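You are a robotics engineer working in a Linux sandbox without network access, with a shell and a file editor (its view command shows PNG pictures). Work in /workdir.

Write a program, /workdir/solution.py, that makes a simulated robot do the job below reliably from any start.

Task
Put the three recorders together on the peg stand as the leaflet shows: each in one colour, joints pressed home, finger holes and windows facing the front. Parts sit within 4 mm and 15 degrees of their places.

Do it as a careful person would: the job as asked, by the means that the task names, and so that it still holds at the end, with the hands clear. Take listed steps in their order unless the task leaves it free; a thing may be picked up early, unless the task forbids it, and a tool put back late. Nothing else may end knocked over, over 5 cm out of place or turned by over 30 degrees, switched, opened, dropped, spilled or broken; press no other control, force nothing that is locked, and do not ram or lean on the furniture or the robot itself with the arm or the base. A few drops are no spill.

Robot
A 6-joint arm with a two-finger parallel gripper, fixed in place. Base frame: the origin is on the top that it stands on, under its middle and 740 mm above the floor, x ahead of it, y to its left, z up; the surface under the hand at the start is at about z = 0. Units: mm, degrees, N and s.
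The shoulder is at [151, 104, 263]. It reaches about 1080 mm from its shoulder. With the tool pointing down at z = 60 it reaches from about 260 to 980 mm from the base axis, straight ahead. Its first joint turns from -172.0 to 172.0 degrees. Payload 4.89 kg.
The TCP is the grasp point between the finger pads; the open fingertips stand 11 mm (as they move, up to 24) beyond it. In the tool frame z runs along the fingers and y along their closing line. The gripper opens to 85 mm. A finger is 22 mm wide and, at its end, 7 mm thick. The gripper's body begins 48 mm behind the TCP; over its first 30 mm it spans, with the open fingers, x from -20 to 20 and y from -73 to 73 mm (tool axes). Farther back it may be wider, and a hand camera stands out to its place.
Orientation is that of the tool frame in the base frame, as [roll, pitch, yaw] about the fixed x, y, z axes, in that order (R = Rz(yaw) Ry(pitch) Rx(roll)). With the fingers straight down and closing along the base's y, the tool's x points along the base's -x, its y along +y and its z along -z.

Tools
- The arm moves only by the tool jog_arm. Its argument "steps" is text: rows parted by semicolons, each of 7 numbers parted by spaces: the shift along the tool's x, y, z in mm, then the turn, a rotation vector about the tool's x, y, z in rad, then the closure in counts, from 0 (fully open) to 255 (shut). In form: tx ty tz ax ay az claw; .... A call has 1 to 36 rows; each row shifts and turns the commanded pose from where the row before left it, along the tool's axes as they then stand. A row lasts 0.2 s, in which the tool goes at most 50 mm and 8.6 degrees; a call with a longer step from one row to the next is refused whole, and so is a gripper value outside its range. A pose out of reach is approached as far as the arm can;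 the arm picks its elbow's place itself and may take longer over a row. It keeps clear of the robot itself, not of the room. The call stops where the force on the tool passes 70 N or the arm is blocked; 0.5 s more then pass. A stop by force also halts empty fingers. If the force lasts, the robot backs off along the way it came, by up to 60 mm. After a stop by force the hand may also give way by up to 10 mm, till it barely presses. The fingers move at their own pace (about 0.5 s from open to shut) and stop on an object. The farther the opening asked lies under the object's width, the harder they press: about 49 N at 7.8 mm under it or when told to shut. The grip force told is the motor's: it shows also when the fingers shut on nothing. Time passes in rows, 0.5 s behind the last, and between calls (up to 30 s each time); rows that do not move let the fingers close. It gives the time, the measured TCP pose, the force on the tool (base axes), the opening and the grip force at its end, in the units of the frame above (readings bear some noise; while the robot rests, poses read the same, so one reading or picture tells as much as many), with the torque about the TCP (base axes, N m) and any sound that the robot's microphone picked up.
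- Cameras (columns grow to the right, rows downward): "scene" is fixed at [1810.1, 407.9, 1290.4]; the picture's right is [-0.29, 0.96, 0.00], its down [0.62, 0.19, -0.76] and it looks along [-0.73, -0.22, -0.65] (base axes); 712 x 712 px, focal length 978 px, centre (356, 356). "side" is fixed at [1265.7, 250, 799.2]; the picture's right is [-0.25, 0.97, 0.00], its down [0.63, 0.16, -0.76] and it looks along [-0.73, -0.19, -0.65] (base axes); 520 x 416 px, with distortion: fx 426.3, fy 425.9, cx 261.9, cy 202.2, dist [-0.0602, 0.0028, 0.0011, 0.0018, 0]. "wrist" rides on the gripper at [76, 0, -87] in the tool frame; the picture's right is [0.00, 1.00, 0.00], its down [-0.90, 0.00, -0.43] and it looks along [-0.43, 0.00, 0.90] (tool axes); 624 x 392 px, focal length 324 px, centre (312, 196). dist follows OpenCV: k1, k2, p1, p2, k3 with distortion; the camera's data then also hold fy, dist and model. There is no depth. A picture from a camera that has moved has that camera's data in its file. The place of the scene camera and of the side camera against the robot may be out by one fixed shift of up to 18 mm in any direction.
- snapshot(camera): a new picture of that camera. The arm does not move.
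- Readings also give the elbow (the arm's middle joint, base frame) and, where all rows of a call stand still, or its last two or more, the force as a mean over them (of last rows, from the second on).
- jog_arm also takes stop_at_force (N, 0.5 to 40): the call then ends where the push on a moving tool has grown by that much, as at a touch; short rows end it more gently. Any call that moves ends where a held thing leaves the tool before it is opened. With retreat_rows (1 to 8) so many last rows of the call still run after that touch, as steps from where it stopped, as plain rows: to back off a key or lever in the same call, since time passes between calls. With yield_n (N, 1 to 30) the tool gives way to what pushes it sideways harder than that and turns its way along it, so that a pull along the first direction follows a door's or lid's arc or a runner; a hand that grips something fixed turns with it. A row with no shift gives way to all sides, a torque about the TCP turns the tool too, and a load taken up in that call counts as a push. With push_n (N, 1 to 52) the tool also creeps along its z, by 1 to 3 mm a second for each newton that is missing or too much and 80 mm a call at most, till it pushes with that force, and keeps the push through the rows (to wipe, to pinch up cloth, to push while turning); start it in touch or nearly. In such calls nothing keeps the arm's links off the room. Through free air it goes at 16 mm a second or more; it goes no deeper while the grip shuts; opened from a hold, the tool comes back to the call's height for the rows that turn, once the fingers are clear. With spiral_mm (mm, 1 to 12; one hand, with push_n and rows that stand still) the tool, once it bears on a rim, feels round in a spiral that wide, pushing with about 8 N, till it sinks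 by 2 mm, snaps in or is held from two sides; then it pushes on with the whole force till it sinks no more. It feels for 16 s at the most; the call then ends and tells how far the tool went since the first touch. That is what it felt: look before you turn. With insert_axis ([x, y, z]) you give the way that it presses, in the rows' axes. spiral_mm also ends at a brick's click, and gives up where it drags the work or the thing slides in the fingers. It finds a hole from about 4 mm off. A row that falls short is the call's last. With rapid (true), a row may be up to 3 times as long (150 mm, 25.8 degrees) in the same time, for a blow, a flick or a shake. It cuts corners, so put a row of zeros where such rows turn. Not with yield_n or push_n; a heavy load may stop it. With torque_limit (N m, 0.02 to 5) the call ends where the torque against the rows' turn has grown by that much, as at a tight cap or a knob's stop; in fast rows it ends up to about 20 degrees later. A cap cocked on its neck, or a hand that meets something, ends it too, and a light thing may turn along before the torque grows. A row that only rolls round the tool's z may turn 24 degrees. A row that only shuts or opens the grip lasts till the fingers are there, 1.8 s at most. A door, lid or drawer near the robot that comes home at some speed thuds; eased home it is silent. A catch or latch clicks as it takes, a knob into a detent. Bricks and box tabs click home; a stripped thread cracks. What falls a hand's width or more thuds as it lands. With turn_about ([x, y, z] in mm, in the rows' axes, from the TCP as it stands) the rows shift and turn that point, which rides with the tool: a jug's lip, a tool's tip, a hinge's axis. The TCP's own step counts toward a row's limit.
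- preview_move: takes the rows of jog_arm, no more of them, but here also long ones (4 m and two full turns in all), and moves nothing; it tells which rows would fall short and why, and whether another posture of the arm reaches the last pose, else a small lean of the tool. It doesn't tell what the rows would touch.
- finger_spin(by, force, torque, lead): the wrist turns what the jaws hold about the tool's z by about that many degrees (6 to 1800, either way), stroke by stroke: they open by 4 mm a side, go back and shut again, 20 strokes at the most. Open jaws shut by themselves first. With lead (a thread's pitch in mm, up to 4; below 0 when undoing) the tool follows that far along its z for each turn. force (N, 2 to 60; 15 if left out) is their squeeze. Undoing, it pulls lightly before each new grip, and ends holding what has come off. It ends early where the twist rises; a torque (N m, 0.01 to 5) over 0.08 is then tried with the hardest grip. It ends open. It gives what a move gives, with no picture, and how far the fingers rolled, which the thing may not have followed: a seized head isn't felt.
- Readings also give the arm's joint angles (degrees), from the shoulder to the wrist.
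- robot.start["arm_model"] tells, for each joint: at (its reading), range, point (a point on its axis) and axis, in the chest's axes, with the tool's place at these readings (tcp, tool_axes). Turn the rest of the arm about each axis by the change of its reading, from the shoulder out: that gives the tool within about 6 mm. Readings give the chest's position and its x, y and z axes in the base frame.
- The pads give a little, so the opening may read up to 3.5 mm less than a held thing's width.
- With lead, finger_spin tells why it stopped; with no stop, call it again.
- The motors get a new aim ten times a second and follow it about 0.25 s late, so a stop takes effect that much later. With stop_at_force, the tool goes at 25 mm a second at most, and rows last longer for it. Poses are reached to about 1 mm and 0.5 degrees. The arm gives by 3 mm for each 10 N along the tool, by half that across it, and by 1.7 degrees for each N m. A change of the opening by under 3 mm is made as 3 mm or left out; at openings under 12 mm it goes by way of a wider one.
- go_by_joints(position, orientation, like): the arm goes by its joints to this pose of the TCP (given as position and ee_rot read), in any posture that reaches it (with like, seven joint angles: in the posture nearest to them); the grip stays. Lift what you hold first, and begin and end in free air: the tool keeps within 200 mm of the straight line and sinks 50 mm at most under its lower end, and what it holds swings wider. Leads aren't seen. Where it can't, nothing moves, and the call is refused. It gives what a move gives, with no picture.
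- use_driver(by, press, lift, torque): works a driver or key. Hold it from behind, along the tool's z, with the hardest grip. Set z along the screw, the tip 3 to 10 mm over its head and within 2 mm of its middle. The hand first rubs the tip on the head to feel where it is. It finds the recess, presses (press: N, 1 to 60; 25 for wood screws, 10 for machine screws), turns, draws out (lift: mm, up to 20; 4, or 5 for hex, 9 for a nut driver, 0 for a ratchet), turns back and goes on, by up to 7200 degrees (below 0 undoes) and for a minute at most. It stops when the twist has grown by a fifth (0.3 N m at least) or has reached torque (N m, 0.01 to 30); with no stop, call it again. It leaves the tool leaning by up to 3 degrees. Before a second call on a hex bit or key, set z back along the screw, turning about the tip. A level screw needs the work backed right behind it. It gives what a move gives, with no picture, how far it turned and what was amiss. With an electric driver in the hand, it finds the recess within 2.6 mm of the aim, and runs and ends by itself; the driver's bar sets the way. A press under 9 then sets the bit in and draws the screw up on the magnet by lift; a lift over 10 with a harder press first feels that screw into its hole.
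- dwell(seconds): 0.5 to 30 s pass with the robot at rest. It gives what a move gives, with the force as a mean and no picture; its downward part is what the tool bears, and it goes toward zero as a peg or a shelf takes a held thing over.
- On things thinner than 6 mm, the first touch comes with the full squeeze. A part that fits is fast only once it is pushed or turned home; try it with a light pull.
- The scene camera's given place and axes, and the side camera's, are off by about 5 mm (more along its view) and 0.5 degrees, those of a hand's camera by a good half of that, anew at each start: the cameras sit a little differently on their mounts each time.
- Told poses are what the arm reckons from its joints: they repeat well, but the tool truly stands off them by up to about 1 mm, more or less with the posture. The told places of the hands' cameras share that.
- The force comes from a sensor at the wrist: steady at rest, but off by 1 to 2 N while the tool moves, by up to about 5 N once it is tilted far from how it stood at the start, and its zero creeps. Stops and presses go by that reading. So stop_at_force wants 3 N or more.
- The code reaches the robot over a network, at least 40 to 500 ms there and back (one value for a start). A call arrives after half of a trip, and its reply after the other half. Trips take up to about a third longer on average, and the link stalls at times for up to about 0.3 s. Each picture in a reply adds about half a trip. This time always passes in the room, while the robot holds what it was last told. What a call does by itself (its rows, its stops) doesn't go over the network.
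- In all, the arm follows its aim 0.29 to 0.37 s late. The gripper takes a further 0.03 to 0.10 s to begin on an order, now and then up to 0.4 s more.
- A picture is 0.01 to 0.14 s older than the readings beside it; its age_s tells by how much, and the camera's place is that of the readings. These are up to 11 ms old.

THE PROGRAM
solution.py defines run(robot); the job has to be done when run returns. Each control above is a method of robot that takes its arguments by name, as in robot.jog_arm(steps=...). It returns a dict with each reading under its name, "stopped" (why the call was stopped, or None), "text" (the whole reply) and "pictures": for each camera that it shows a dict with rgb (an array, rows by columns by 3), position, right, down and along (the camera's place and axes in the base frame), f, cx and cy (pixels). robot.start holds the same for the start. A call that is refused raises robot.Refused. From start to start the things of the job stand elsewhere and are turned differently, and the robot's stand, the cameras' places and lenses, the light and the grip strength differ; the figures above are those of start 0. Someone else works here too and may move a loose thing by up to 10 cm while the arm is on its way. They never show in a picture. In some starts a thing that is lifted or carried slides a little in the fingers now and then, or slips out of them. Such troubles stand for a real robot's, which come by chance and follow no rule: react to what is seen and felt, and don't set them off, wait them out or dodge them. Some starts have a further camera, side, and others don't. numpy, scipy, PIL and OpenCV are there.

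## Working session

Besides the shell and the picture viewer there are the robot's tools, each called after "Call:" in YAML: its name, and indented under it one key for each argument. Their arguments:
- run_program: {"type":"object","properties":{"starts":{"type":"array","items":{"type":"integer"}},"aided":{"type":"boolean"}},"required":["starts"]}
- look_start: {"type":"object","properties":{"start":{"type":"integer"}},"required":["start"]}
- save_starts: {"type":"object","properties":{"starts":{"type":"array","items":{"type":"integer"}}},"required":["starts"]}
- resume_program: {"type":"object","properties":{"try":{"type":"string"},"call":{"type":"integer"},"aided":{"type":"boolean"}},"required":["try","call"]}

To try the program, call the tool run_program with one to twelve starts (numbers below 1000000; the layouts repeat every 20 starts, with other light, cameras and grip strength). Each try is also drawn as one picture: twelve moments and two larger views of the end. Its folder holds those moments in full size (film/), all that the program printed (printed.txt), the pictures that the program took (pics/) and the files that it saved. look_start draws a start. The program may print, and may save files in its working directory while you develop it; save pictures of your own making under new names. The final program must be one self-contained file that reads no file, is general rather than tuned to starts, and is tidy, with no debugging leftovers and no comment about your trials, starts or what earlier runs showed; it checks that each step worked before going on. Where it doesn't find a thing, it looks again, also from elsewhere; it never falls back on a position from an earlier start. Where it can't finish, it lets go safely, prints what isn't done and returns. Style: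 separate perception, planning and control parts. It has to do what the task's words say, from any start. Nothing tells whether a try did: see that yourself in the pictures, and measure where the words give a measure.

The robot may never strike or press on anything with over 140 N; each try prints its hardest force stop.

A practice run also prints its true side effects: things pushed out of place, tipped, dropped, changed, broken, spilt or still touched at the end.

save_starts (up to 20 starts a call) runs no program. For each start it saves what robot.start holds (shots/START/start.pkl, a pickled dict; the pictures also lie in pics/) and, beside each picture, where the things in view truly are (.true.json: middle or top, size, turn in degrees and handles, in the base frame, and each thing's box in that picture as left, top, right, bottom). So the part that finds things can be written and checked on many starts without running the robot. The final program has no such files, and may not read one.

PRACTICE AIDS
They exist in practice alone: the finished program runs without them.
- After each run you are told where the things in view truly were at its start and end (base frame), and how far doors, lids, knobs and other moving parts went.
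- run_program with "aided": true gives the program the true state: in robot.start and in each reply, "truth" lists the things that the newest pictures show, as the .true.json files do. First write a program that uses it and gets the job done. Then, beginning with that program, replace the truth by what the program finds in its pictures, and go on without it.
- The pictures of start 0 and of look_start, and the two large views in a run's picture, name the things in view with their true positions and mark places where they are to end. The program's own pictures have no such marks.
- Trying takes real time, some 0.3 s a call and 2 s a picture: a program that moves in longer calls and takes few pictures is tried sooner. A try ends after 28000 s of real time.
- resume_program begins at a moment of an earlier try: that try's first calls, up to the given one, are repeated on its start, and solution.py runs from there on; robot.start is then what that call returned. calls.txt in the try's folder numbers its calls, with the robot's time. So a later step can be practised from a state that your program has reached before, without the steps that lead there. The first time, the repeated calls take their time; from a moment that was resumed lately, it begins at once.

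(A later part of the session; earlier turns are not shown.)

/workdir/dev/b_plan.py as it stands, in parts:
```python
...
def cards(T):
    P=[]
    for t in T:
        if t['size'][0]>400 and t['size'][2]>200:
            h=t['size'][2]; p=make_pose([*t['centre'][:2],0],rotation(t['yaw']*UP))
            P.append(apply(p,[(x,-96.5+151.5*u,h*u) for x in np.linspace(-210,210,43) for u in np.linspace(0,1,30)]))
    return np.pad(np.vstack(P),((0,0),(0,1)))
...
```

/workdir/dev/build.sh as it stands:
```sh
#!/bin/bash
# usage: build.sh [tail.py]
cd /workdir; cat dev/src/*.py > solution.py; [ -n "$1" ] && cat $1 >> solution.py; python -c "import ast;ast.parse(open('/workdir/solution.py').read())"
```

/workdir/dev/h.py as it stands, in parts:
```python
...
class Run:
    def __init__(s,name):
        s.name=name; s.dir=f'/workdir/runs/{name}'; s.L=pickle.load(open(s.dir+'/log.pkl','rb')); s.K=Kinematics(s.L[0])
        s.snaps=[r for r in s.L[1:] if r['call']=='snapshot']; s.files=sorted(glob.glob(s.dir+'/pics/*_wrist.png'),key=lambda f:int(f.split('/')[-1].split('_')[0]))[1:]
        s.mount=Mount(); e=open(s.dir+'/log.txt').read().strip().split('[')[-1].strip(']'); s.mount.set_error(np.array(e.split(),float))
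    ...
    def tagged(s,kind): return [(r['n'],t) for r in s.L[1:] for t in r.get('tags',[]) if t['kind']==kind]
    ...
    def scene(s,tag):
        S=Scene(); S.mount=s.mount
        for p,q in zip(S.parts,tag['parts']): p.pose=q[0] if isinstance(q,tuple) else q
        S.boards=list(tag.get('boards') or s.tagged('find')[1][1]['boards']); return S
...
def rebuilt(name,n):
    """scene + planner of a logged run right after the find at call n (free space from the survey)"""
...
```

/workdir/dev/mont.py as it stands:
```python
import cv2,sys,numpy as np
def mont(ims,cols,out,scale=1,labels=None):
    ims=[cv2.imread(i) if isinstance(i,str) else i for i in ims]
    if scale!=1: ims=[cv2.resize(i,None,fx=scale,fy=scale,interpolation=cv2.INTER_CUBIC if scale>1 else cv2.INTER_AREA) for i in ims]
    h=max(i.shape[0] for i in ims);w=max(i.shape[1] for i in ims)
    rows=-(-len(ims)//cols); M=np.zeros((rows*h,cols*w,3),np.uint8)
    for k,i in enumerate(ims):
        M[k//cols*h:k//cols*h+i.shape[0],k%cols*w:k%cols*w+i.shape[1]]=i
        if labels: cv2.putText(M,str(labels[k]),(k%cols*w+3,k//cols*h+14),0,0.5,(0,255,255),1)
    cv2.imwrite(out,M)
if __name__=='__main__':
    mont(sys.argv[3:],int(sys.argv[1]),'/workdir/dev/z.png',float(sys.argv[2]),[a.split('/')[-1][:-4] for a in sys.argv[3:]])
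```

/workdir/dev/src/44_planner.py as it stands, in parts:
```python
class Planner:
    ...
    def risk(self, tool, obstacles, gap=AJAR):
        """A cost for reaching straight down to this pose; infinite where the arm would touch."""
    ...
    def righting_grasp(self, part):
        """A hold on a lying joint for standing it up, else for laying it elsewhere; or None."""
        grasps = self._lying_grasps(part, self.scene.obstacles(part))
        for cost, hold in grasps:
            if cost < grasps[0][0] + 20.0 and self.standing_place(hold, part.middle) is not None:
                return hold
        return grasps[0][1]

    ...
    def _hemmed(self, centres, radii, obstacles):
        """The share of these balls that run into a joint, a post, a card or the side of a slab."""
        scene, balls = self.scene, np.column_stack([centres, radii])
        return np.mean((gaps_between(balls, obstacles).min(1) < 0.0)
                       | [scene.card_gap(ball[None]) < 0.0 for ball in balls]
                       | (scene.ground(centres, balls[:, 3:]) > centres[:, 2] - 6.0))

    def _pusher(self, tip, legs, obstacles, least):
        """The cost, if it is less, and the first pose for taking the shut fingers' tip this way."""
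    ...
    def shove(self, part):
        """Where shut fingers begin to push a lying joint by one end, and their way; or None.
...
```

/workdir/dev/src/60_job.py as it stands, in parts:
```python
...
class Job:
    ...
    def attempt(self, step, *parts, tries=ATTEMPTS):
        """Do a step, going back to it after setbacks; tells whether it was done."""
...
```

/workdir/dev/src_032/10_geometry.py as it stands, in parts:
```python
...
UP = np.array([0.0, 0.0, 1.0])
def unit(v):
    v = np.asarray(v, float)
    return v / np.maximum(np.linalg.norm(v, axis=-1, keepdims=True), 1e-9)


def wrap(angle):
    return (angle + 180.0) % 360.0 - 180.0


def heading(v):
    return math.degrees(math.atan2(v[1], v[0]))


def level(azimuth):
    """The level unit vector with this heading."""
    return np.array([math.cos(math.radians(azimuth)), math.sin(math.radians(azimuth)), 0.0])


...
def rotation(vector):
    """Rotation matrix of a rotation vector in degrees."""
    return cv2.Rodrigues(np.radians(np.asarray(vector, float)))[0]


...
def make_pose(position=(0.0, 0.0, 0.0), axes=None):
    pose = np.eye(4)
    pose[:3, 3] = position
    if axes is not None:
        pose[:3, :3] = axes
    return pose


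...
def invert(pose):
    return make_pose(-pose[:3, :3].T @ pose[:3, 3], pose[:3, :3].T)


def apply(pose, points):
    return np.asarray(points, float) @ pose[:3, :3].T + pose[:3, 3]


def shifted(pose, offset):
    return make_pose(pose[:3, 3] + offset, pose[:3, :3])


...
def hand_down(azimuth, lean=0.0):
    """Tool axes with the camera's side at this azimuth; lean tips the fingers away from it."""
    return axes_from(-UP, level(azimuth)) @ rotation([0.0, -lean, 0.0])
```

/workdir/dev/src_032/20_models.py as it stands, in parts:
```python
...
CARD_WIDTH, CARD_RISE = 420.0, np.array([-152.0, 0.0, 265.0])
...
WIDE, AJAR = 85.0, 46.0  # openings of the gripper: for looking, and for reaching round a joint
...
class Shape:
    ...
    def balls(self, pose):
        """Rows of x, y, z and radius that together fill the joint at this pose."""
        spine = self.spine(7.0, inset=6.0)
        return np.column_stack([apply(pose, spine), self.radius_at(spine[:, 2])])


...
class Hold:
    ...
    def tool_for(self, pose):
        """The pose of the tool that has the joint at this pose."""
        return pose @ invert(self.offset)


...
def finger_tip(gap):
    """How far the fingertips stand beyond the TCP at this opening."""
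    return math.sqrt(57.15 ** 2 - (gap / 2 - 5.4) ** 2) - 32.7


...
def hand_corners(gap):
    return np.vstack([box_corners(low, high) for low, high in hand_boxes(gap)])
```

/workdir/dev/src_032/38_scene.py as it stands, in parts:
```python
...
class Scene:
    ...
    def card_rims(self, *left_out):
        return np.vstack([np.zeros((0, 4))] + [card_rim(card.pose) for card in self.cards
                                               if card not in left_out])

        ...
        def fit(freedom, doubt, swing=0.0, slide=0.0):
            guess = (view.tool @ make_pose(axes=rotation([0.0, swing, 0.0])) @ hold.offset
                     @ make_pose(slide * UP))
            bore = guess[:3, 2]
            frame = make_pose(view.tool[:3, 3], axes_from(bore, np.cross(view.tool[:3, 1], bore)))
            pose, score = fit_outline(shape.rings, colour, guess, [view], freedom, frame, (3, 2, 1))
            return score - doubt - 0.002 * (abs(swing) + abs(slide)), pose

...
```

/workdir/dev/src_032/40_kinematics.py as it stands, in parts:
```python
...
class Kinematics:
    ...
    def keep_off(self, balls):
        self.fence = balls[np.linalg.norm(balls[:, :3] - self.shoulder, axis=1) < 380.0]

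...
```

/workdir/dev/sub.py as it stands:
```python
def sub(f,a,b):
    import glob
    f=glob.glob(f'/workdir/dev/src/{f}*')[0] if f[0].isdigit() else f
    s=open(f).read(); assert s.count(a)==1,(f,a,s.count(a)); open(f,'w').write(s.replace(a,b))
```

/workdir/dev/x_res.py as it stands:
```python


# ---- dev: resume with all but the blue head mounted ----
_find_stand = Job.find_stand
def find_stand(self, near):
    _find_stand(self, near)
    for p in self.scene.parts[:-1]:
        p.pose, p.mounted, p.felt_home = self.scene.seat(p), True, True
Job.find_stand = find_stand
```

```bash
cd /workdir && cat dev/sub.py && cat > dev/e.py <<'E'
from sub import sub
sub('38','''        settled = []
        for pose, score in sorted(fits, key=lambda fit: -fit[1]):
            known = [card''','''        least = 0.35 if self.stand.pose is None else 0.5  # the stand calibrates the camera
        settled = []
        for pose, score in sorted(fits, key=lambda fit: -fit[1]):
            known = [card''')
sub('38','if score > 0.5 and not any(card in settled','if score > least and not any(card in settled')
sub('60','''        self.attempt(self.make_room, tries=2)
        if not self.attempt(self.survey):
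            return
''','''        self.attempt(self.make_room, tries=2)
        heeded = len(self.scene.cards)
        if not self.attempt(self.survey):
            return
        if len(self.scene.cards) > heeded:
            self.attempt(self.make_room, tries=2)
''')
E
cd dev && python e.py && cd .. && cat dev/x_res.py dev/x_log.py > dev/x_tmp.py && dev/build.sh dev/x_tmp.py && echo built
```

```text
def sub(f,a,b):
    import glob
    f=glob.glob(f'/workdir/dev/src/{f}*')[0] if f[0].isdigit() else f
    s=open(f).read(); assert s.count(a)==1,(f,a,s.count(a)); open(f,'w').write(s.replace(a,b))
built
```

Call:
resume_program:
  try: "033_start1012"
  call: 806
  aided: true

```text
start 1012: the program ran to its end; ended at 2517 s after 211 calls; force stops 0; side effects: none; picture: runs/036_start1012/film.png
truly, at the start (base frame, mm): recorder peg stand middle [629.0, 94.0, 49.0], turned 3.0 degrees; recorder foot joint middle [727.0, 279.0, 43.0], turned -19.0 degrees; recorder foot joint middle [371.0, -135.0, 43.0], turned 127.0 degrees; recorder foot joint middle [399.0, -70.0, 43.0], turned 32.0 degrees; recorder middle joint middle [411.0, -228.0, 96.0], turned 97.0 degrees; recorder head joint middle [551.0, -155.0, 16.0], turned 139.0 degrees; recorder middle joint middle [878.0, 328.0, 96.0], turned 91.0 degrees; recorder head joint middle [780.0, 227.0, 76.0], turned 71.0 degrees; recorder middle joint middle [439.0, -164.0, 96.0], turned 12.0 degrees; recorder head joint middle [776.0, 329.0, 76.0], turned 6.0 degrees; leaflet middle [512.0, 365.0, 133.0], turned 40.0 degrees; patch chart middle [194.0, 386.0, 170.0], turned -135.0 degrees; drying board middle [803.0, 303.0, 21.0], turned 46.0 degrees
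truly, at the end (base frame, mm): recorder peg stand middle [629.0, 94.0, 49.0], turned 3.0 degrees; recorder foot joint middle [533.0, 97.0, 54.0], turned 1.0 degrees; recorder foot joint middle [629.0, 102.0, 54.0], turned 0.0 degrees; recorder foot joint middle [724.0, 107.0, 54.0], turned -1.0 degrees; recorder middle joint middle [533.0, 97.0, 154.0], turned -1.0 degrees; recorder head joint middle [534.0, 98.0, 284.0], turned 0.0 degrees; recorder middle joint middle [629.0, 102.0, 154.0], turned 1.0 degrees; recorder head joint middle [629.0, 102.0, 284.0], turned 0.0 degrees; recorder middle joint middle [724.0, 107.0, 154.0], turned 0.0 degrees; recorder head joint middle [571.0, 271.0, 15.0], turned -53.0 degrees
blue head joint: it lies where the hand cannot take it
blue head joint: it lies where the hand cannot take it
Not done: the blue head joint is not on the stand.
```

```bash
cd /workdir && grep -v "boards\|missing\|\] joints" runs/036_start1012/log.txt | cut -c1-210
```

```text
[17 t1970] cards ['[576.5 287.8  -0.3] yaw-51 tilt0.2', '[132.1 460.7  75.9] yaw134 tilt0.7'] 2.0s
[17 t1970] pinch [132.1 460.7  75.9] yaw134 tilt0.7 [17.2 16.7  0. ] [238.4 351.8 333.7] yaw-136 tilt149.4 [ 23.9 -17.3 123.1  94.1  61.5 -23.2] 0.5s
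[21 t1986]    feel [-14.9  15.3 -36.2] 5.0 False F [-0.9 -0.1 -0.6] gap46.0 [ 0.7  1.  -0.8]  
[22 t1987]    shut None F [-0.8 -0.2 -1.1] gap2.8 [ 0.8  1.  -0.8]  
[23 t1989]    feel [17.2 16.7  0. ] 15.0 False F [-2.4 -0.2 -0.7] gap2.8 [ 1.2  0.2 -1.2]  
[40 t2022] cards ['[576.3 287.8  -0.3] yaw-51 tilt0.2', '[151.6 476.5  75.8] yaw134 tilt1.1'] 1.9s
[63 t2088] STAND [624.7  87.2   0. ] yaw-88 tilt0.0
[73 t2113] cards ['[575.4 289.8   0.4] yaw-50 tilt0.4', '[148.8 469.2  75.8] yaw134 tilt0.2'] 2.9s
[81 t2139] STAND [628.7  92.5   0. ] yaw-87 tilt0.0
    blue head joint [618.3 310.8  15.1] yaw128 tilt90.7 front=False ERR[ 1.5  0.4 -0.6] y-92 T90 
[94 t2179] harder blue head joint False 7.1s
    blue head joint [618.2 310.9  13.7] yaw130 tilt90.0 front=False ERR[ 1.3  0.5 -1.4] y-90 T90 
[104 t2213] righting blue head joint None 3.3s
[104 t2213] SHOVE blue head joint [-178.8  -51.3   13.6] ('[505.4 208.4  28.9] yaw70 tilt168.0', (array([24.4, 20.7,  0. ]), array([19.8,  2.9,  0. ]))) 7.9s
[107 t2237] lying blue head joint [618.3 310.9  13.7] yaw131 tilt89.8 s0.95 ERR[ 1.5  0.5 -1.1] y-89 T90
[108 t2239]    shut None F [-0.4  0.8  0.1] gap0.0 [ 0.5 -0.6  0.6]  
[111 t2247]    feel [ -0.  -0. -45.] 6.0 5.0 False F [-0.6  0.6  0.7] gap0.0 [ 0.1 -0.1 -0.4]  
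[112 t2249]    feel [24.4 20.7  0. ] 6.0 False F [-1.   0.6  0.3] gap0.0 [-0.4 -0.  -0.2]  
[113 t2251]    feel [19.8  2.9  0. ] 6.0 False F [-1.2  0.4  0. ] gap0.0 [ 0.  -0.  -0.2]  
    blue head joint [647.9 336.6  14.1] yaw132 tilt89.9 front=False ERR[ 1.3  0.9 -0.8] y-90 T90 
[125 t2282] righting blue head joint None 3.3s
[125 t2282] SHOVE blue head joint [-201.4  -18.9   14.2] ('[676.8 352.8  29.6] yaw-168 tilt144.0', (array([-14.9, -13.3,   0. ]), array([-23.8, -21.3,   0. ]))) 7.6s
[128 t2304] lying blue head joint [648.  336.3  13.4] yaw134 tilt89.1 s0.95 ERR[ 1.3  0.7 -0.5] y-88 T90
[129 t2306]    shut None F [-0.7 -0.2 -0.8] gap0.0 [-0.6 -0.8 -0.7]  
[134 t2315]    feel [ -0.  -0. -45.] 6.0 5.0 False F [-0.6 -0.1 -0.9] gap0.0 [0.3 0.1 0.6]  
[135 t2317]    feel [-14.9 -13.3   0. ] 6.0 False F [-0.7  0.3 -1.2] gap0.0 [ 1.3 -0.4  1.1]  
[136 t2319]    feel [-23.8 -21.3   0. ] 6.0 False F [-0.1  0.2 -1. ] gap0.0 [ 1.3 -0.5  0.3]  
    blue head joint [623.5 310.8  14.2] yaw127 tilt90.4 front=False ERR[ 1.9  0.7 -1.2] y-90 T90 
[148 t2350] righting blue head joint None 3.2s
[148 t2350] SHOVE blue head joint [-180.6  -47.9   13.8] None 7.5s
[148 t2350] RECOVER Traceback (most recent call last):
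  File "solution.py", line 2316, in attempt
    step(*parts)
    ~~~~^^^^^^^^
  File "solution.py", line 2292, in mount
    self.fetch(part)
    ~~~~~~~~~~^^^^^^
  File "solution.py", line 2158, in fetch
    self.stand_up(part)
    ~~~~~~~~~~~~~^^^^^^
  File "solution.py", line 2151, in stand_up
    self.shove(part)
    ~~~~~~~~~~^^^^^^
  File "solution.py", line 2128, in shove
    raise Impasse("it lies where the hand cannot take it")
<run_path>.Impasse: it lies where the hand cannot take it

[149 t2363] harder blue head joint False 6.5s
    blue head joint [623.6 310.7  14.8] yaw126 tilt90.5 front=False ERR[ 1.9  0.7 -0.9] y-91 T90 
[159 t2389] righting blue head joint None 3.3s
[159 t2389] SHOVE blue head joint [-180.6  -48.    14.1] None 7.8s
[159 t2389] RECOVER Traceback (most recent call last):
  File "solution.py", line 2316, in attempt
    step(*parts)
    ~~~~^^^^^^^^
  File "solution.py", line 2292, in mount
    self.fetch(part)
    ~~~~~~~~~~^^^^^^
  File "solution.py", line 2158, in fetch
    self.stand_up(part)
    ~~~~~~~~~~~~~^^^^^^
  File "solution.py", line 2151, in stand_up
    self.shove(part)
    ~~~~~~~~~~^^^^^^
  File "solution.py", line 2128, in shove
    raise Impasse("it lies where the hand cannot take it")
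<run_path>.Impasse: it lies where the hand cannot take it

[163 t2415] mounted red foot joint [0. 0. 0.] turn -3.3 s0.82 ERR[ 1.7 -0.1  0. ] y2 T0
[165 t2418] mounted red middle joint [0. 0. 0.] turn -6.5 s0.74 ERR[1.8 0.1 0. ] y4 T0
[167 t2421] mounted red head joint [-0.1 -0.4  0. ] turn -3.8 s0.89 ERR[ 0.8 -0.9  0. ] y3 T0
[169 t2426] mounted ivory foot joint [0. 0. 0.] turn -3.5 s0.95 ERR[ 0.7 -0.2  0. ] y3 T0
[171 t2428] mounted ivory middle joint [0. 0. 0.] turn -3.0 s0.58 ERR[ 0.7 -0.2  0. ] y2 T0
[173 t2431] mounted ivory head joint [0.4 0.  0.1] turn -6.1 s0.81 ERR[ 0.7 -0.2  0. ] y3 T0
[187 t2461] cards ['[576.  291.1   0.3] yaw-50 tilt0.2', '[149. 470.  76.] yaw134 tilt0.4'] 1.9s
[187 t2461] pinch [149. 470.  76.] yaw134 tilt0.4 [-16.9  -9.3  -0. ] [254.9 362.8 334.7] yaw-136 tilt149.8 [ 24.6 -14.1 120.7  95.3  61.8 -22.6] 0.8s
[191 t2477]    feel [-14.9  15.  -36.3] 5.0 False F [-0.7  0.1 -0.4] gap46.0 [ 0.7 -0.4 -2.1]  
[192 t2478]    shut None F [ 0.4 -0.8  0.9] gap2.8 [ 0.9 -0.7 -1.8]  
[193 t2480]    feel [-16.9  -9.3  -0. ] 15.0 False F [ 0.5 -0.5 -0.1] gap2.8 [ 0.3  0.4 -1.7]  
[210 t2513] cards ['[575.9 290.9   0.3] yaw-51 tilt0.2', '[135.2 458.1  76.1] yaw134 tilt0.4'] 1.9s
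[211 t2517] END ['blue head joint'] [-0.3  0.4  5.6 -0.3  0.3 -0.4]
```

View /workdir/runs/036_start1012/film.png

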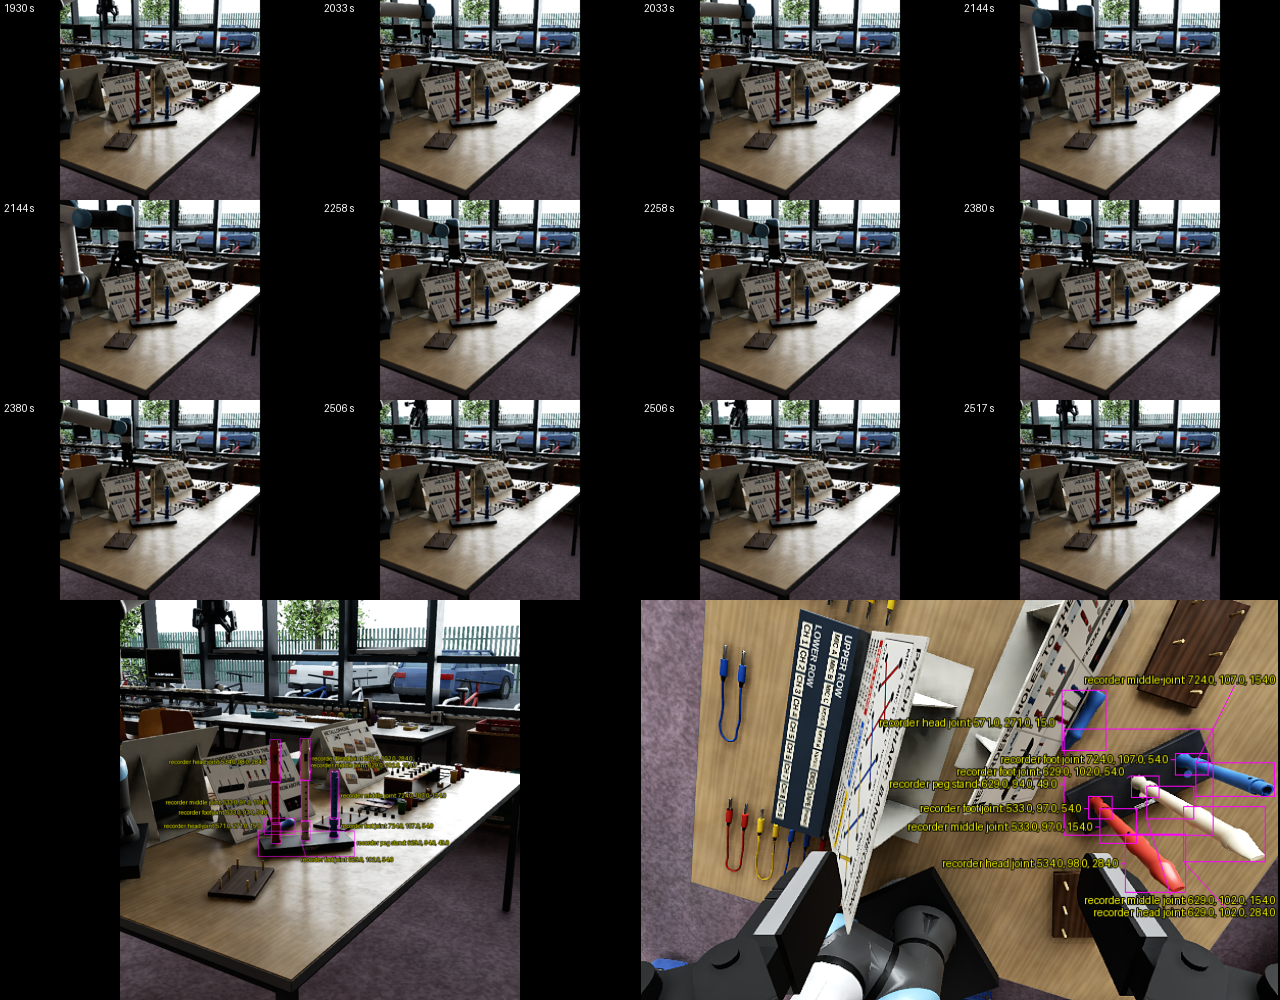

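```bash
cd /workdir/dev && export OMP_NUM_THREADS=1 OPENBLAS_NUM_THREADS=1 && python - <<'E'
from sub import sub
sub('h.py',"key=lambda f:int(f.split('/')[-1].split('_')[0]))[1:]","key=lambda f:int(f.split('/')[-1].split('_')[0]))[-len(s.snaps):]")
E
cat > a.py <<'E'
from h import *
for n in (104,125,148):
    S,P,M,R=rebuilt('036_start1012',n); part=S.parts[-1]; P.kinematics.keep_off(S.card_rims())
    print(n,part.middle, apply(invert(S.cards[0].pose),part.middle))
    self=P
    shape, obstacles = part.shape, self.scene.obstacles(part)
    own, ends = shape.balls(part.pose), apply(part.pose, shape.rings[[0, -1]].mean(1))
    for end, share, veer in itertools.product((0, 1), (0.7, 0.45, 0.25,0.15), (32, -32, 0)):
        ahead, aside, onward = (level(heading(part.pose[:3, 2]) + 180.0 * end + turn) for turn in (0, 90, veer))
        stroke = share * shape.length
        drawn = stroke if shape.sections[-end, 1] > 12.0 else 20.0
        legs = (20.0 + stroke - drawn) * ahead, drawn * onward
        lag = np.outer((own[:, :3] - ends[end]) @ ahead / shape.length, legs[1] @ aside * aside)
        moved = own[:, :3] + sum(legs) - 10.0 * ahead - lag
        if self._hemmed(moved, own[:, 3] / 2, obstacles) > 0.0: continue
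        drawback = sum(70.0 * self._hemmed(moved + offset * aside, own[:, 3], obstacles) for offset in (-40, -25, -10, 10, 25, 40)) - 20.0 * share
        tip = np.append(ends[end, :2], own[-end, 2] - shape.radius + 5.0) - 20.0 * ahead
        cost, tool = self._pusher(tip, legs, obstacles, math.inf)
        print('  ',end,share,veer,round(drawback),round(cost,1))
E
python a.py
```

```text
Traceback (most recent call last):
  File "/workdir/dev/a.py", line 3, in <module>
    S,P,M,R=rebuilt('036_start1012',n); part=S.parts[-1]; P.kinematics.keep_off(S.card_rims())
            ~~~~~~~^^^^^^^^^^^^^^^^^^^
  File "/workdir/dev/h.py", line 107, in rebuilt
    S.boards=list(F[0][1]['boards']); t0=[t for k,t in R.tagged('sight') if k>F[0][0]][0]
                                         ~~~~~~~~~~~~~~~~~~~~~~~~~~~~~~~~~~~~~~~~~~~~~^^^
IndexError: list index out of range
```

```bash
cd /workdir/dev && export OMP_NUM_THREADS=1 OPENBLAS_NUM_THREADS=1 && python - <<'E'
from sub import sub
sub('h.py',"t0=[t for k,t in R.tagged('sight') if k>F[0][0]][0]","t0=[t for k,t in R.tagged('sight')+R.tagged('lying') if k>F[0][0]][0]")
E
python a.py
```

```text
104 [569.43 269.57  14.06] [ 11.66 -17.58  13.66]
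   0 0.7 32 80 inf
   0 0.7 0 147 inf
   0 0.45 32 96 inf
   0 0.45 0 131 inf
   0 0.25 32 138 inf
   0 0.25 0 135 inf
   0 0.15 32 137 inf
   0 0.15 -32 137 inf
   0 0.15 0 137 inf
   1 0.7 32 116 inf
   1 0.7 -32 126 inf
   1 0.7 0 126 inf
   1 0.45 32 120 inf
   1 0.45 -32 128 inf
   1 0.45 0 131 inf
   1 0.25 32 124 inf
   1 0.25 -32 132 66.6
   1 0.25 0 135 81.7
   1 0.15 32 126 inf
   1 0.15 -32 137 68.7
   1 0.15 0 137 83.5
125 [600.26 293.96  14.42] [12.79 21.72 14.02]
   0 0.7 32 56 inf
   0 0.7 0 130 inf
   0 0.45 32 92 inf
   0 0.45 0 128 inf
   0 0.25 32 124 inf
   0 0.25 0 128 64.7
   0 0.15 32 130 74.4
   0 0.15 -32 130 67.1
   0 0.15 0 134 59.3
   1 0.7 32 116 inf
   1 0.7 -32 126 inf
   1 0.7 0 126 inf
   1 0.45 32 120 inf
   1 0.45 -32 131 inf
   1 0.45 0 131 inf
   1 0.25 32 128 inf
   1 0.25 -32 132 inf
   1 0.25 0 132 inf
   1 0.15 32 130 inf
   1 0.15 -32 134 inf
   1 0.15 0 134 inf
148 [572.92 271.76  13.86] [ 12.23 -13.49  13.46]
   0 0.7 32 91 inf
   0 0.7 0 130 inf
   0 0.45 32 114 inf
   0 0.45 0 131 inf
   0 0.25 32 132 inf
   0 0.25 0 135 inf
   0 0.15 32 134 inf
   0 0.15 -32 137 inf
   0 0.15 0 137 inf
   1 0.7 32 130 inf
   1 0.7 -32 136 inf
   1 0.7 0 140 inf
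   1 0.45 32 134 inf
   1 0.45 -32 142 inf
   1 0.45 0 145 inf
   1 0.25 32 132 inf
   1 0.25 -32 146 inf
   1 0.25 0 146 inf
   1 0.15 32 134 inf
   1 0.15 -32 154 inf
   1 0.15 0 148 inf
```

```bash
cd /workdir/dev && export OMP_NUM_THREADS=1 OPENBLAS_NUM_THREADS=1 && sed -n '/^def hand_down/,/^$/p' src/10*; sed -n '/^def finger_tip/,/^@dataclass/p' src/20* | head -70; cat > a.py <<'E'
from h import *
import collections
for n in (125,148):
    S,P,M,R=rebuilt('036_start1012',n); part=S.parts[-1]; P.kinematics.keep_off(S.card_rims())
    print(n,part.middle, apply(invert(S.cards[0].pose),part.middle))
    self=P
    shape, obstacles = part.shape, self.scene.obstacles(part)
    own, ends = shape.balls(part.pose), apply(part.pose, shape.rings[[0, -1]].mean(1))
    for end, share, veer in ((0,.7,32),(0,.45,32),(0,.25,32),(1,.7,0)):
        ahead, aside, onward = (level(heading(part.pose[:3, 2]) + 180.0 * end + turn) for turn in (0, 90, veer))
        stroke = share * shape.length
        drawn = stroke if shape.sections[-end, 1] > 12.0 else 20.0
        legs = (20.0 + stroke - drawn) * ahead, drawn * onward
        tip = np.append(ends[end, :2], own[-end, 2] - shape.radius + 5.0) - 20.0 * ahead
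        stages=(0.0, sum(legs), legs[0], legs[0] / 2, legs[0] + legs[1] / 2); out=[]
        for turn,lean,roll in itertools.product(range(0,360,15),range(-48,49,8),(0,12,-12,24,-24)):
            axes = hand_down(heading(legs[0]) + turn, lean)@rotation([roll,0.,0.])
            tool = make_pose(tip, axes)
            tool = shifted(tool, (11.0 * abs(axes[2, 0])+7*abs(axes[2,1])) * UP - finger_tip(0.0) * axes[:, 2])
            cost=0
            for stage in stages:
                if cost<math.inf: cost += self.risk(shifted(tool, stage), obstacles, 0.0) / len(stages)
            if cost<math.inf: out.append((round(cost),turn,lean,roll))
        print('  ',end,share,veer,len(out),sorted(out)[:5],[o for o in sorted(out) if o[3]==0][:3],flush=True)
E
timeout 550 python a.py
```

```text
def hand_down(azimuth, lean=0.0):
    """Tool axes with the camera's side at this azimuth; lean tips the fingers away from it."""
    return axes_from(-UP, level(azimuth)) @ rotation([0.0, -lean, 0.0])

def finger_tip(gap):
    """How far the fingertips stand beyond the TCP at this opening."""
    return math.sqrt(57.15 ** 2 - (gap / 2 - 5.4) ** 2) - 32.7


@functools.lru_cache(maxsize=32)
def hand_boxes(gap):
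    """Boxes (low and high corner, tool axes) round the hand; the first four are the fingers."""
    g, tip = gap / 2, finger_tip(gap)
    paired = [(11.0, g, g + 7.5, tip - 6, tip),
              (12.5, g, g + 12.5, tip - 42, tip - 6),
              (15.0, g - 2, g + 24, tip - 50, tip - 37),
              (15.0, g - 2, min(g + 37, 74), tip - 62, tip - 42),
              (20.0, 0.0, min(g + 48, 74), -66.0, -PALM),
              (20.0, 0.0, 72.0, -108.0, -62.0)]
    boxes = []
    for half, inner, outer, back, front in paired:
        boxes.append([(-half, inner, back), (half, outer, front)])
        boxes.append([(-half, -outer, back), (half, -inner, front)])
    boxes += [[(-38, -16, -215), (38, 16, -95)], [(-16, -38, -215), (16, 38, -95)],
              [(-29, -29, -215), (29, 29, -95)], [(-50, -19, -124), (-25, 19, -82)],
              [(30, -12, -132), (75, 12, -102)], [(66, -22, -118), (99, 22, -85)]]
    return np.array(boxes, float)


@functools.lru_cache(maxsize=32)
def hand_corners(gap):
    return np.vstack([box_corners(low, high) for low, high in hand_boxes(gap)])


125 [600.26 293.96  14.42] [12.79 21.72 14.02]
   0 0.7 32 0 [] []
   0 0.45 32 0 [] []
   0 0.25 32 8 [(63, 135, 32, -12), (63, 315, -32, 12), (71, 15, -32, -24), (71, 195, 32, 24), (77, 0, -32, -12)] []
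   1 0.7 0 0 [] []
148 [572.92 271.76  13.86] [ 12.23 -13.49  13.46]
   0 0.7 32 0 [] []
   0 0.45 32 1 [(83, 30, -40, -24)] []
   0 0.25 32 4 [(55, 120, 24, -24), (57, 30, -32, -24), (61, 300, -24, 24), (62, 90, -8, -12)] []
   1 0.7 0 0 [] []
```

```bash
cd /workdir/dev && export OMP_NUM_THREADS=1 OPENBLAS_NUM_THREADS=1 && cat > e.py <<'E'
from sub import sub
sub('44','''        for turn, lean, aside in itertools.product(range(0, 360, 30), range(-48, 49, 12), (0, 5, -5)):
            axes = hand_down(heading(legs[0]) + turn, lean)
            tool = make_pose(tip + aside * level(heading(legs[0]) + 90.0), axes)
            tool = shifted(tool, 11.0 * abs(axes[2, 0]) * UP - finger_tip(0.0) * axes[:, 2])
            cost = 0.2 * abs(lean) + abs(aside) + 4.0 * (turn % 90 > 0)
            for stage in stages:
''','''        sideways = ((0, 0), (0, 5), (0, -5), (12, 0), (-12, 0), (24, 0), (-24, 0))
        ways = itertools.product(sideways, range(0, 360, 15), range(-44, 45, 11))
        for (roll, aside), turn, lean in ways:
            cost = 0.2 * (abs(lean) + abs(roll)) + abs(aside) + 4.0 * (turn % 90 > 0)
            if cost >= least:
                continue
            axes = hand_down(heading(legs[0]) + turn, lean) @ rotation([roll, 0.0, 0.0])
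            tool = make_pose(tip + aside * level(heading(legs[0]) + 90.0), axes)
            tool = shifted(tool, np.abs(axes[2, :2]) @ (11.0, 7.5) * UP - finger_tip(0.0) * axes[:, 2])
            for stage in stages:
''')
sub('44','''            drawback = sum(70.0 * self._hemmed(moved + offset * aside, own[:, 3], obstacles)
                           for offset in (-40, -25, -10, 10, 25, 40)) - 20.0 * share
''','''            drawback = sum(90.0 * self._hemmed(moved + side * offset * aside, own[:, 3], obstacles)
                           for side in (1, -1) for offset in (5, 10, 22, 40)) - 20.0 * share
''')
E
python e.py; cat > a.py <<'E'
from h import *
for n in (104,125,148):
    S,P,M,R=rebuilt('036_start1012',n); part=S.parts[-1]; P.kinematics.keep_off(S.card_rims())
    t=time.time(); r=P.shove(part); print(n,part.middle,r and (r[0][:3,3],r[0][:3,2],r[1],wrap(heading(r[1][1])-heading(r[1][0]))),time.time()-t,flush=True)
E
timeout 570 python a.py
```

```text
104 [569.43 269.57  14.06] (array([506.75, 208.54,  29.4 ]), array([ 0.02,  0.19, -0.98]), (array([24.41, 20.69,  0.  ]), array([19.79,  2.88,  0.  ])), -32.0) 31.39026713371277
125 [600.26 293.96  14.42] (array([676.02, 354.27,  30.89]), array([-0.54, -0.18, -0.82]), (array([-14.91, -13.33,   0.  ]), array([ -8.92, -30.73,   0.  ])), 32.0) 18.09702467918396
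148 [572.92 271.76  13.86] (array([648.55, 328.65,  30.38]), array([-0.38, -0.23, -0.9 ]), (array([-15.82, -12.24,   0.  ]), array([-11.09, -30.02,   0.  ])), 32.0) 25.603959321975708
```

```bash
cd /workdir && cat dev/x_res.py dev/x_log.py > dev/x_tmp.py && dev/build.sh dev/x_tmp.py && echo built
```

```text
built
```

Call:
resume_program:
  try: "033_start1012"
  call: 806
  aided: true

```text
start 1012: the program ran to its end; ended at 3328 s after 558 calls; force stops 0; side effects: none; picture: runs/037_start1012/film.png
truly, at the start (base frame, mm): recorder peg stand middle [629.0, 94.0, 49.0], turned 3.0 degrees; recorder foot joint middle [727.0, 279.0, 43.0], turned -19.0 degrees; recorder foot joint middle [371.0, -135.0, 43.0], turned 127.0 degrees; recorder foot joint middle [399.0, -70.0, 43.0], turned 32.0 degrees; recorder middle joint middle [411.0, -228.0, 96.0], turned 97.0 degrees; recorder head joint middle [551.0, -155.0, 16.0], turned 139.0 degrees; recorder middle joint middle [878.0, 328.0, 96.0], turned 91.0 degrees; recorder head joint middle [780.0, 227.0, 76.0], turned 71.0 degrees; recorder middle joint middle [439.0, -164.0, 96.0], turned 12.0 degrees; recorder head joint middle [776.0, 329.0, 76.0], turned 6.0 degrees; leaflet middle [512.0, 365.0, 133.0], turned 40.0 degrees; patch chart middle [194.0, 386.0, 170.0], turned -135.0 degrees; drying board middle [803.0, 303.0, 21.0], turned 46.0 degrees
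truly, at the end (base frame, mm): recorder peg stand middle [629.0, 94.0, 49.0], turned 3.0 degrees; recorder foot joint middle [533.0, 97.0, 54.0], turned 1.0 degrees; recorder foot joint middle [629.0, 102.0, 54.0], turned 0.0 degrees; recorder foot joint middle [724.0, 107.0, 54.0], turned -1.0 degrees; recorder middle joint middle [533.0, 97.0, 154.0], turned -1.0 degrees; recorder head joint middle [534.0, 97.0, 284.0], turned 0.0 degrees; recorder middle joint middle [629.0, 102.0, 154.0], turned 1.0 degrees; recorder head joint middle [629.0, 102.0, 284.0], turned 0.0 degrees; recorder middle joint middle [724.0, 107.0, 154.0], turned 0.0 degrees; recorder head joint middle [724.0, 107.0, 284.0], turned 0.0 degrees
blue head joint: the hand met something on its way down
blue head joint: the hand met something on its way down
blue head joint: the hand met something on its way down
blue head joint: the hand met something on its way down
blue head joint: the hand met something on its way down
blue head joint: the hand met something on its way down
blue head joint: the hand met something on its way down
blue head joint: the hand met something on its way down
blue head joint: it is no longer where it was
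```

```bash
cd /workdir && grep "SHOVE\|feel\|front=\|righting\|EVENT" runs/037_start1012/log.txt | cut -c1-200 | sed 's/blue head joint//' | head -70
```

```text
[21 t1986]    feel [-14.9  15.2 -36.2] 5.0 False F [-1.  -0.1 -0.8] gap46.0 [ 0.6  1.3 -1.1]  
[23 t1989]    feel [17.2 16.7  0. ] 15.0 False F [-1.  -0.8 -0.9] gap2.8 [ 0.9  0.9 -1.1]  
     [618.4 310.8  14.7] yaw129 tilt90.7 front=False ERR[ 1.5  0.4 -1. ] y-91 T90 
     [618.3 311.   14.5] yaw129 tilt90.4 front=False ERR[ 1.4  0.6 -1. ] y-91 T90 
[104 t2212] righting  None 3.4s
[104 t2212] SHOVE  [-178.5  -52.2   14. ] ('[505.7 208.8  28.9] yaw70 tilt169.0', (array([24.4, 20.7,  0. ]), array([19.8,  2.9,  0. ]))) 27.2s
[113 t2265]    feel [ -0.  -0. -45.] 6.0 5.0 False F [-0.8  0.1  0.6] gap0.0 [-0.5 -0.3  0.5]  
[114 t2268]    feel [24.4 20.7  0. ] 6.0 False F [-1.1  0.  -0.2] gap0.0 [-0.4 -0.5 -0.2]  
[115 t2270]    feel [19.8  2.9  0. ] 6.0 False F [-1.   0.6  0.1] gap0.0 [-0.3 -0.8 -0.5]  
     [647.7 336.3  14.1] yaw132 tilt90.0 front=False ERR[ 1.3  0.3 -0.9] y-90 T90 
[127 t2301] righting  tcp[-14.   -6.7   8. ] az206 lean90 3.2s
[138 t2330]    feel [ -0.  -0. -45.] 6.0 5.0 True F [-0.7  0.4  0.4] gap46.4 [0. 0. 0.]  
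     [647.4 336.4  14. ] yaw132 tilt90.3 front=False ERR[ 1.1  0.3 -1.3] y-90 T90 
[151 t2358] righting  tcp[-13.8  -7.1   8. ] az27 lean-90 3.5s
[163 t2383]    feel [ -0.  -0. -45.] 6.0 5.0 True F [-0.2  0.4  0. ] gap46.4 [0. 0. 0.]  
     [647.4 336.3  14. ] yaw132 tilt90.2 front=False ERR[ 1.1  0.2 -1.2] y-90 T90 
[176 t2413] righting  tcp[-13.8  -7.    8. ] az207 lean90 3.7s
[188 t2434]    feel [ -0.  -0. -45.] 6.0 5.0 True F [-0.2  0.2  0.4] gap46.4 [0. 0. 0.]  
     [647.5 336.3  13.5] yaw133 tilt89.9 front=False ERR[ 1.1  0.3 -1.3] y-89 T90 
[201 t2462] righting  tcp[-13.8  -7.    8. ] az27 lean-90 3.8s
[212 t2486]    feel [ -0.  -0. -45.] 6.0 5.0 True F [-0.5  0.2  0.6] gap46.4 [0. 0. 0.]  
     [647.5 336.4  14.9] yaw130 tilt90.6 front=False ERR[ 1.1  0.4 -0.8] y-92 T90 
[225 t2517] righting  None 3.4s
[225 t2517] SHOVE  [-200.7  -20.6   14.2] ('[535.1 227.1  29.6] yaw-123 tilt158.0', (array([23.7, 21.5,  0. ]), array([19.7,  3.6,  0. ]))) 21.7s
[233 t2563]    feel [ -0.  -0. -45.] 6.0 5.0 False F [-0.7  0.6  1.2] gap0.0 [0.2 0.2 0.3]  
[234 t2565]    feel [23.7 21.5  0. ] 6.0 False F [-0.8  0.2  0.8] gap0.0 [-0.4  0.5  0. ]  
[235 t2567]    feel [19.7  3.6  0. ] 6.0 False F [-1.   0.6  0.3] gap0.0 [-0.2  0.1  0.1]  
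     [673.5 363.8  14.8] yaw136 tilt90.5 front=False ERR[ 1.4  0.6 -0.8] y-91 T90 
[247 t2599] righting  tcp[-13.9  -7.   12. ] az207 lean90 4.2s
[259 t2622]    feel [ -0.  -0. -45.] 6.0 5.0 True F [-0.4  0.4  0.3] gap46.0 [0. 0. 0.]  
     [673.1 363.6  14.8] yaw136 tilt90.7 front=False ERR[ 1.   0.4 -1. ] y-91 T90 
[271 t2649] righting  tcp[-13.9  -6.8  16. ] az26 lean-90 4.2s
[283 t2676]    feel [ -0.  -0. -45.] 6.0 5.0 True F [-0.2  0.6  0.3] gap46.0 [0. 0. 0.]  
     [673.4 363.6  15.3] yaw135 tilt90.8 front=False ERR[ 1.2  0.4 -0.7] y-92 T90 
[295 t2705] righting  tcp[-13.9  -6.8  12. ] az206 lean90 5.0s
[307 t2730]    feel [ -0.  -0. -45.] 6.0 5.0 True F [-0.4  0.7  0.6] gap46.0 [0. 0. 0.]  
     [673.5 363.4  14.9] yaw135 tilt90.8 front=False ERR[ 1.2  0.2 -1. ] y-92 T90 
[319 t2756] righting  tcp[-13.9  -6.9  12. ] az26 lean-90 4.9s
[331 t2783]    feel [ -0.  -0. -45.] 6.0 5.0 True F [-0.4  0.6  0.4] gap46.0 [0. 0. 0.]  
     [673.4 363.5  15.1] yaw135 tilt90.9 front=False ERR[ 1.2  0.3 -0.9] y-92 T90 
[343 t2812] righting  None 4.4s
[343 t2812] SHOVE  [-222.1   10.3   14.1] ('[703.2 378.8  30.7] yaw-162 tilt147.0', (array([-13.5, -14.8,   0. ]), array([ -5.8, -31.5,   0. ]))) 13.8s
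[350 t2848]    feel [ -0.  -0. -45.] 6.0 5.0 False F [-0.5  0.1 -0.5] gap0.0 [-0.3  0.2  0.5]  
[351 t2850]    feel [-13.5 -14.8   0. ] 6.0 False F [-0.1  0.9 -0.8] gap0.0 [-0.1 -0.1  0.4]  
[352 t2852]    feel [ -5.8 -31.5   0. ] 6.0 False F [-0.5  0.9 -0.8] gap0.0 [ 0.4 -0.3  0.4]  
     [665.8 329.6  15. ] yaw120 tilt90.7 front=False ERR[ 1.7  0.5 -0.8] y-92 T90 
[364 t2881] righting  None 4.3s
[364 t2881] SHOVE  [-202.2   -9.2   14.2] ('[695.  349.8  31.4] yaw-103 tilt140.0', (array([-16.9, -10.7,   0. ]), array([-39. , -80.7,   0. ]))) 5.1s
[370 t2909]    feel [ -0.  -0. -45.] 6.0 5.0 False F [-0.5  0.2 -0.3] gap0.0 [-0.1  0.4  0.5]  
[371 t2911]    feel [-16.9 -10.7   0. ] 6.0 False F [-0.7  1.  -0.3] gap0.0 [-0.3  0.1  0.4]  
[372 t2916]    feel [-39.  -80.7   0. ] 6.0 False F [-0.3  0.9 -0.7] gap0.0 [0.1 0.7 2.5]  
     [620.4 252.7  15.1] yaw92 tilt90.8 front=False ERR[ 0.7 -0.4 -0.8] y-94 T90 
[385 t2949] righting  tcp[-19.   -0.9  14.9] az3 lean-70 2.8s
[395 t2973]    feel [ -0.  -0. -45.] 6.0 5.0 False F [-0.7  1.2  1.3] gap46.4 [0.5 0.  0.4]  
[407 t3002]    feel [ -0.  -0. -40.] 3.5 1.5 True F [-0.2  0.9  0.5] gap30.8 short-204.5  
     [ 567.5 -124.5   15.5] yaw91 tilt90.1 front=False ERR[ 0.5 -0.1 -0.7] y91 T90 
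[420 t3027] righting  tcp[-11.1   4.6  68. ] az157 lean45 0.8s
     [ 667.3 -150.7   15.7] yaw132 tilt89.9 front=False ERR[ 1.2 -0.2 -0.2] y88 T90 
[436 t3065] righting  tcp[-12.    0.8  64.4] az176 lean55 1.0s
[449 t3090]    feel [ -0.  -0. -45.] 6.0 5.0 False F [-0.1  0.8  0.1] gap46.4 [ 0.6  0.3 -0.4]  
[460 t3115]    feel [ -0.  -0. -40.] 3.5 1.5 True F [-0.9  1.6  2.8] gap26.0 short-218.4  
[475 t3151]    feel [ -0.  -0. -81.] 6.0 5.0 False F [-0.5  0.7  0.9] gap46.4 [-0.2  0.5 -1.1]  
[487 t3182]    feel [ -0.   -0.  -64.9] 4.0 2.0 True F [0.  1.  1.1] gap30.4 short12.0  
[488 t3184]    feel [ -0.  -0. -12.] 25.0 5.0 False F [ 0.   1.1 10.7] gap30.8 short5.3  
[538 t3288]    feel [-14.5  15.  -36.4] 5.0 False F [-0.6  0.6 -0.1] gap46.4 [-0.5  1.7 -0.3]  
[540 t3291]    feel [-16.  -10.5  -0. ] 15.0 False F [ 0.7  0.8 -0.9] gap2.8 [-0.7  1.4 -0. ]  
```

```bash
cd /workdir/dev && export OMP_NUM_THREADS=1 OPENBLAS_NUM_THREADS=1 && cat > a.py <<'E'
from h import *
for n in (127,247,364,385):
    S,P,M,R=rebuilt('037_start1012',n); part=S.parts[-1]; P.kinematics.keep_off(S.card_rims())
    h=P.righting_grasp(part)
    if h:
        c=apply(invert(S.cards[0].pose)@h.tool_for(part.pose),hand_corners(AJAR)); d=c@unit(np.array([265.,0,152.])); print(n,'signed corner distances to leaflet',np.sort(d[c[:,2]<265])[:6])
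    else:
        r=P.shove(part); print(n,'shove',r and (r[0][:3,3],r[1]))
E
timeout 250 python a.py; cat > e.py <<'E'
from sub import sub
sub('38','''        return np.min(np.linalg.norm(local - nearest, axis=2) - balls[:, 3])
''','''        under = ((local[..., 2] < nearest[..., 2]) & (np.abs(local[..., 1]) < CARD_WIDTH / 2)
                 & (local[..., 0] > CARD_RISE[0]) & (local[..., 0] < 0.0))
        return np.min(np.linalg.norm(local - nearest, axis=2) * (1 - 2 * under) - balls[:, 3])
''')
E
python e.py; echo after; timeout 300 python a.py
```

```text
127 signed corner distances to leaflet [-443.6  -443.29 -442.74 -442.53 -440.94 -439.9 ]
247 signed corner distances to leaflet [-443.09 -442.75 -441.79 -441.6  -440.48 -439.07]
364 shove (array([695.69, 349.1 ,  32.19]), (array([-17.03, -10.49,   0.  ]), array([-39.78, -80.29,   0.  ])))
385 signed corner distances to leaflet [-476.45 -475.56 -475.37 -472.18 -469.96 -469.77]
after
127 shove (array([676.37, 353.31,  31.28]), (array([-14.94, -13.3 ,   0.  ]), array([ -8.99, -30.71,   0.  ])))
247 shove (array([703.9 , 378.39,  31.11]), (array([-13.61, -14.65,   0.  ]), array([ -6.05, -31.42,   0.  ])))
364 shove (array([695.69, 349.1 ,  32.19]), (array([-17.03, -10.49,   0.  ]), array([-39.78, -80.29,   0.  ])))
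385 signed corner distances to leaflet [-476.45 -475.56 -475.37 -472.18 -469.96 -469.77]
```

```bash
cd /workdir && cat dev/x_res.py dev/x_log.py > dev/x_tmp.py && dev/build.sh dev/x_tmp.py && echo built
```

```text
built
```

Call:
resume_program:
  try: "033_start1012"
  call: 806
  aided: true

```text
start 1012: the program ran to its end; ended at 2888 s after 371 calls; force stops 0; side effects: none; picture: runs/038_start1012/film.png
truly, at the start (base frame, mm): recorder peg stand middle [629.0, 94.0, 49.0], turned 3.0 degrees; recorder foot joint middle [727.0, 279.0, 43.0], turned -19.0 degrees; recorder foot joint middle [371.0, -135.0, 43.0], turned 127.0 degrees; recorder foot joint middle [399.0, -70.0, 43.0], turned 32.0 degrees; recorder middle joint middle [411.0, -228.0, 96.0], turned 97.0 degrees; recorder head joint middle [551.0, -155.0, 16.0], turned 139.0 degrees; recorder middle joint middle [878.0, 328.0, 96.0], turned 91.0 degrees; recorder head joint middle [780.0, 227.0, 76.0], turned 71.0 degrees; recorder middle joint middle [439.0, -164.0, 96.0], turned 12.0 degrees; recorder head joint middle [776.0, 329.0, 76.0], turned 6.0 degrees; leaflet middle [512.0, 365.0, 133.0], turned 40.0 degrees; patch chart middle [194.0, 386.0, 170.0], turned -135.0 degrees; drying board middle [803.0, 303.0, 21.0], turned 46.0 degrees
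truly, at the end (base frame, mm): recorder peg stand middle [629.0, 94.0, 49.0], turned 3.0 degrees; recorder foot joint middle [533.0, 97.0, 54.0], turned 1.0 degrees; recorder foot joint middle [629.0, 103.0, 54.0], turned 0.0 degrees; recorder foot joint middle [724.0, 107.0, 54.0], turned -1.0 degrees; recorder middle joint middle [533.0, 97.0, 154.0], turned -1.0 degrees; recorder head joint middle [533.0, 97.0, 284.0], turned 0.0 degrees; recorder middle joint middle [629.0, 103.0, 154.0], turned 1.0 degrees; recorder head joint middle [629.0, 103.0, 284.0], turned 0.0 degrees; recorder middle joint middle [724.0, 107.0, 154.0], turned 0.0 degrees; recorder head joint middle [724.0, 107.0, 284.0], turned 1.0 degrees
blue head joint: it is no longer where it was
blue head joint: the arm was stopped (stopped in row 4: the held thing left the tool; the commanded pose is now the measured one)
```

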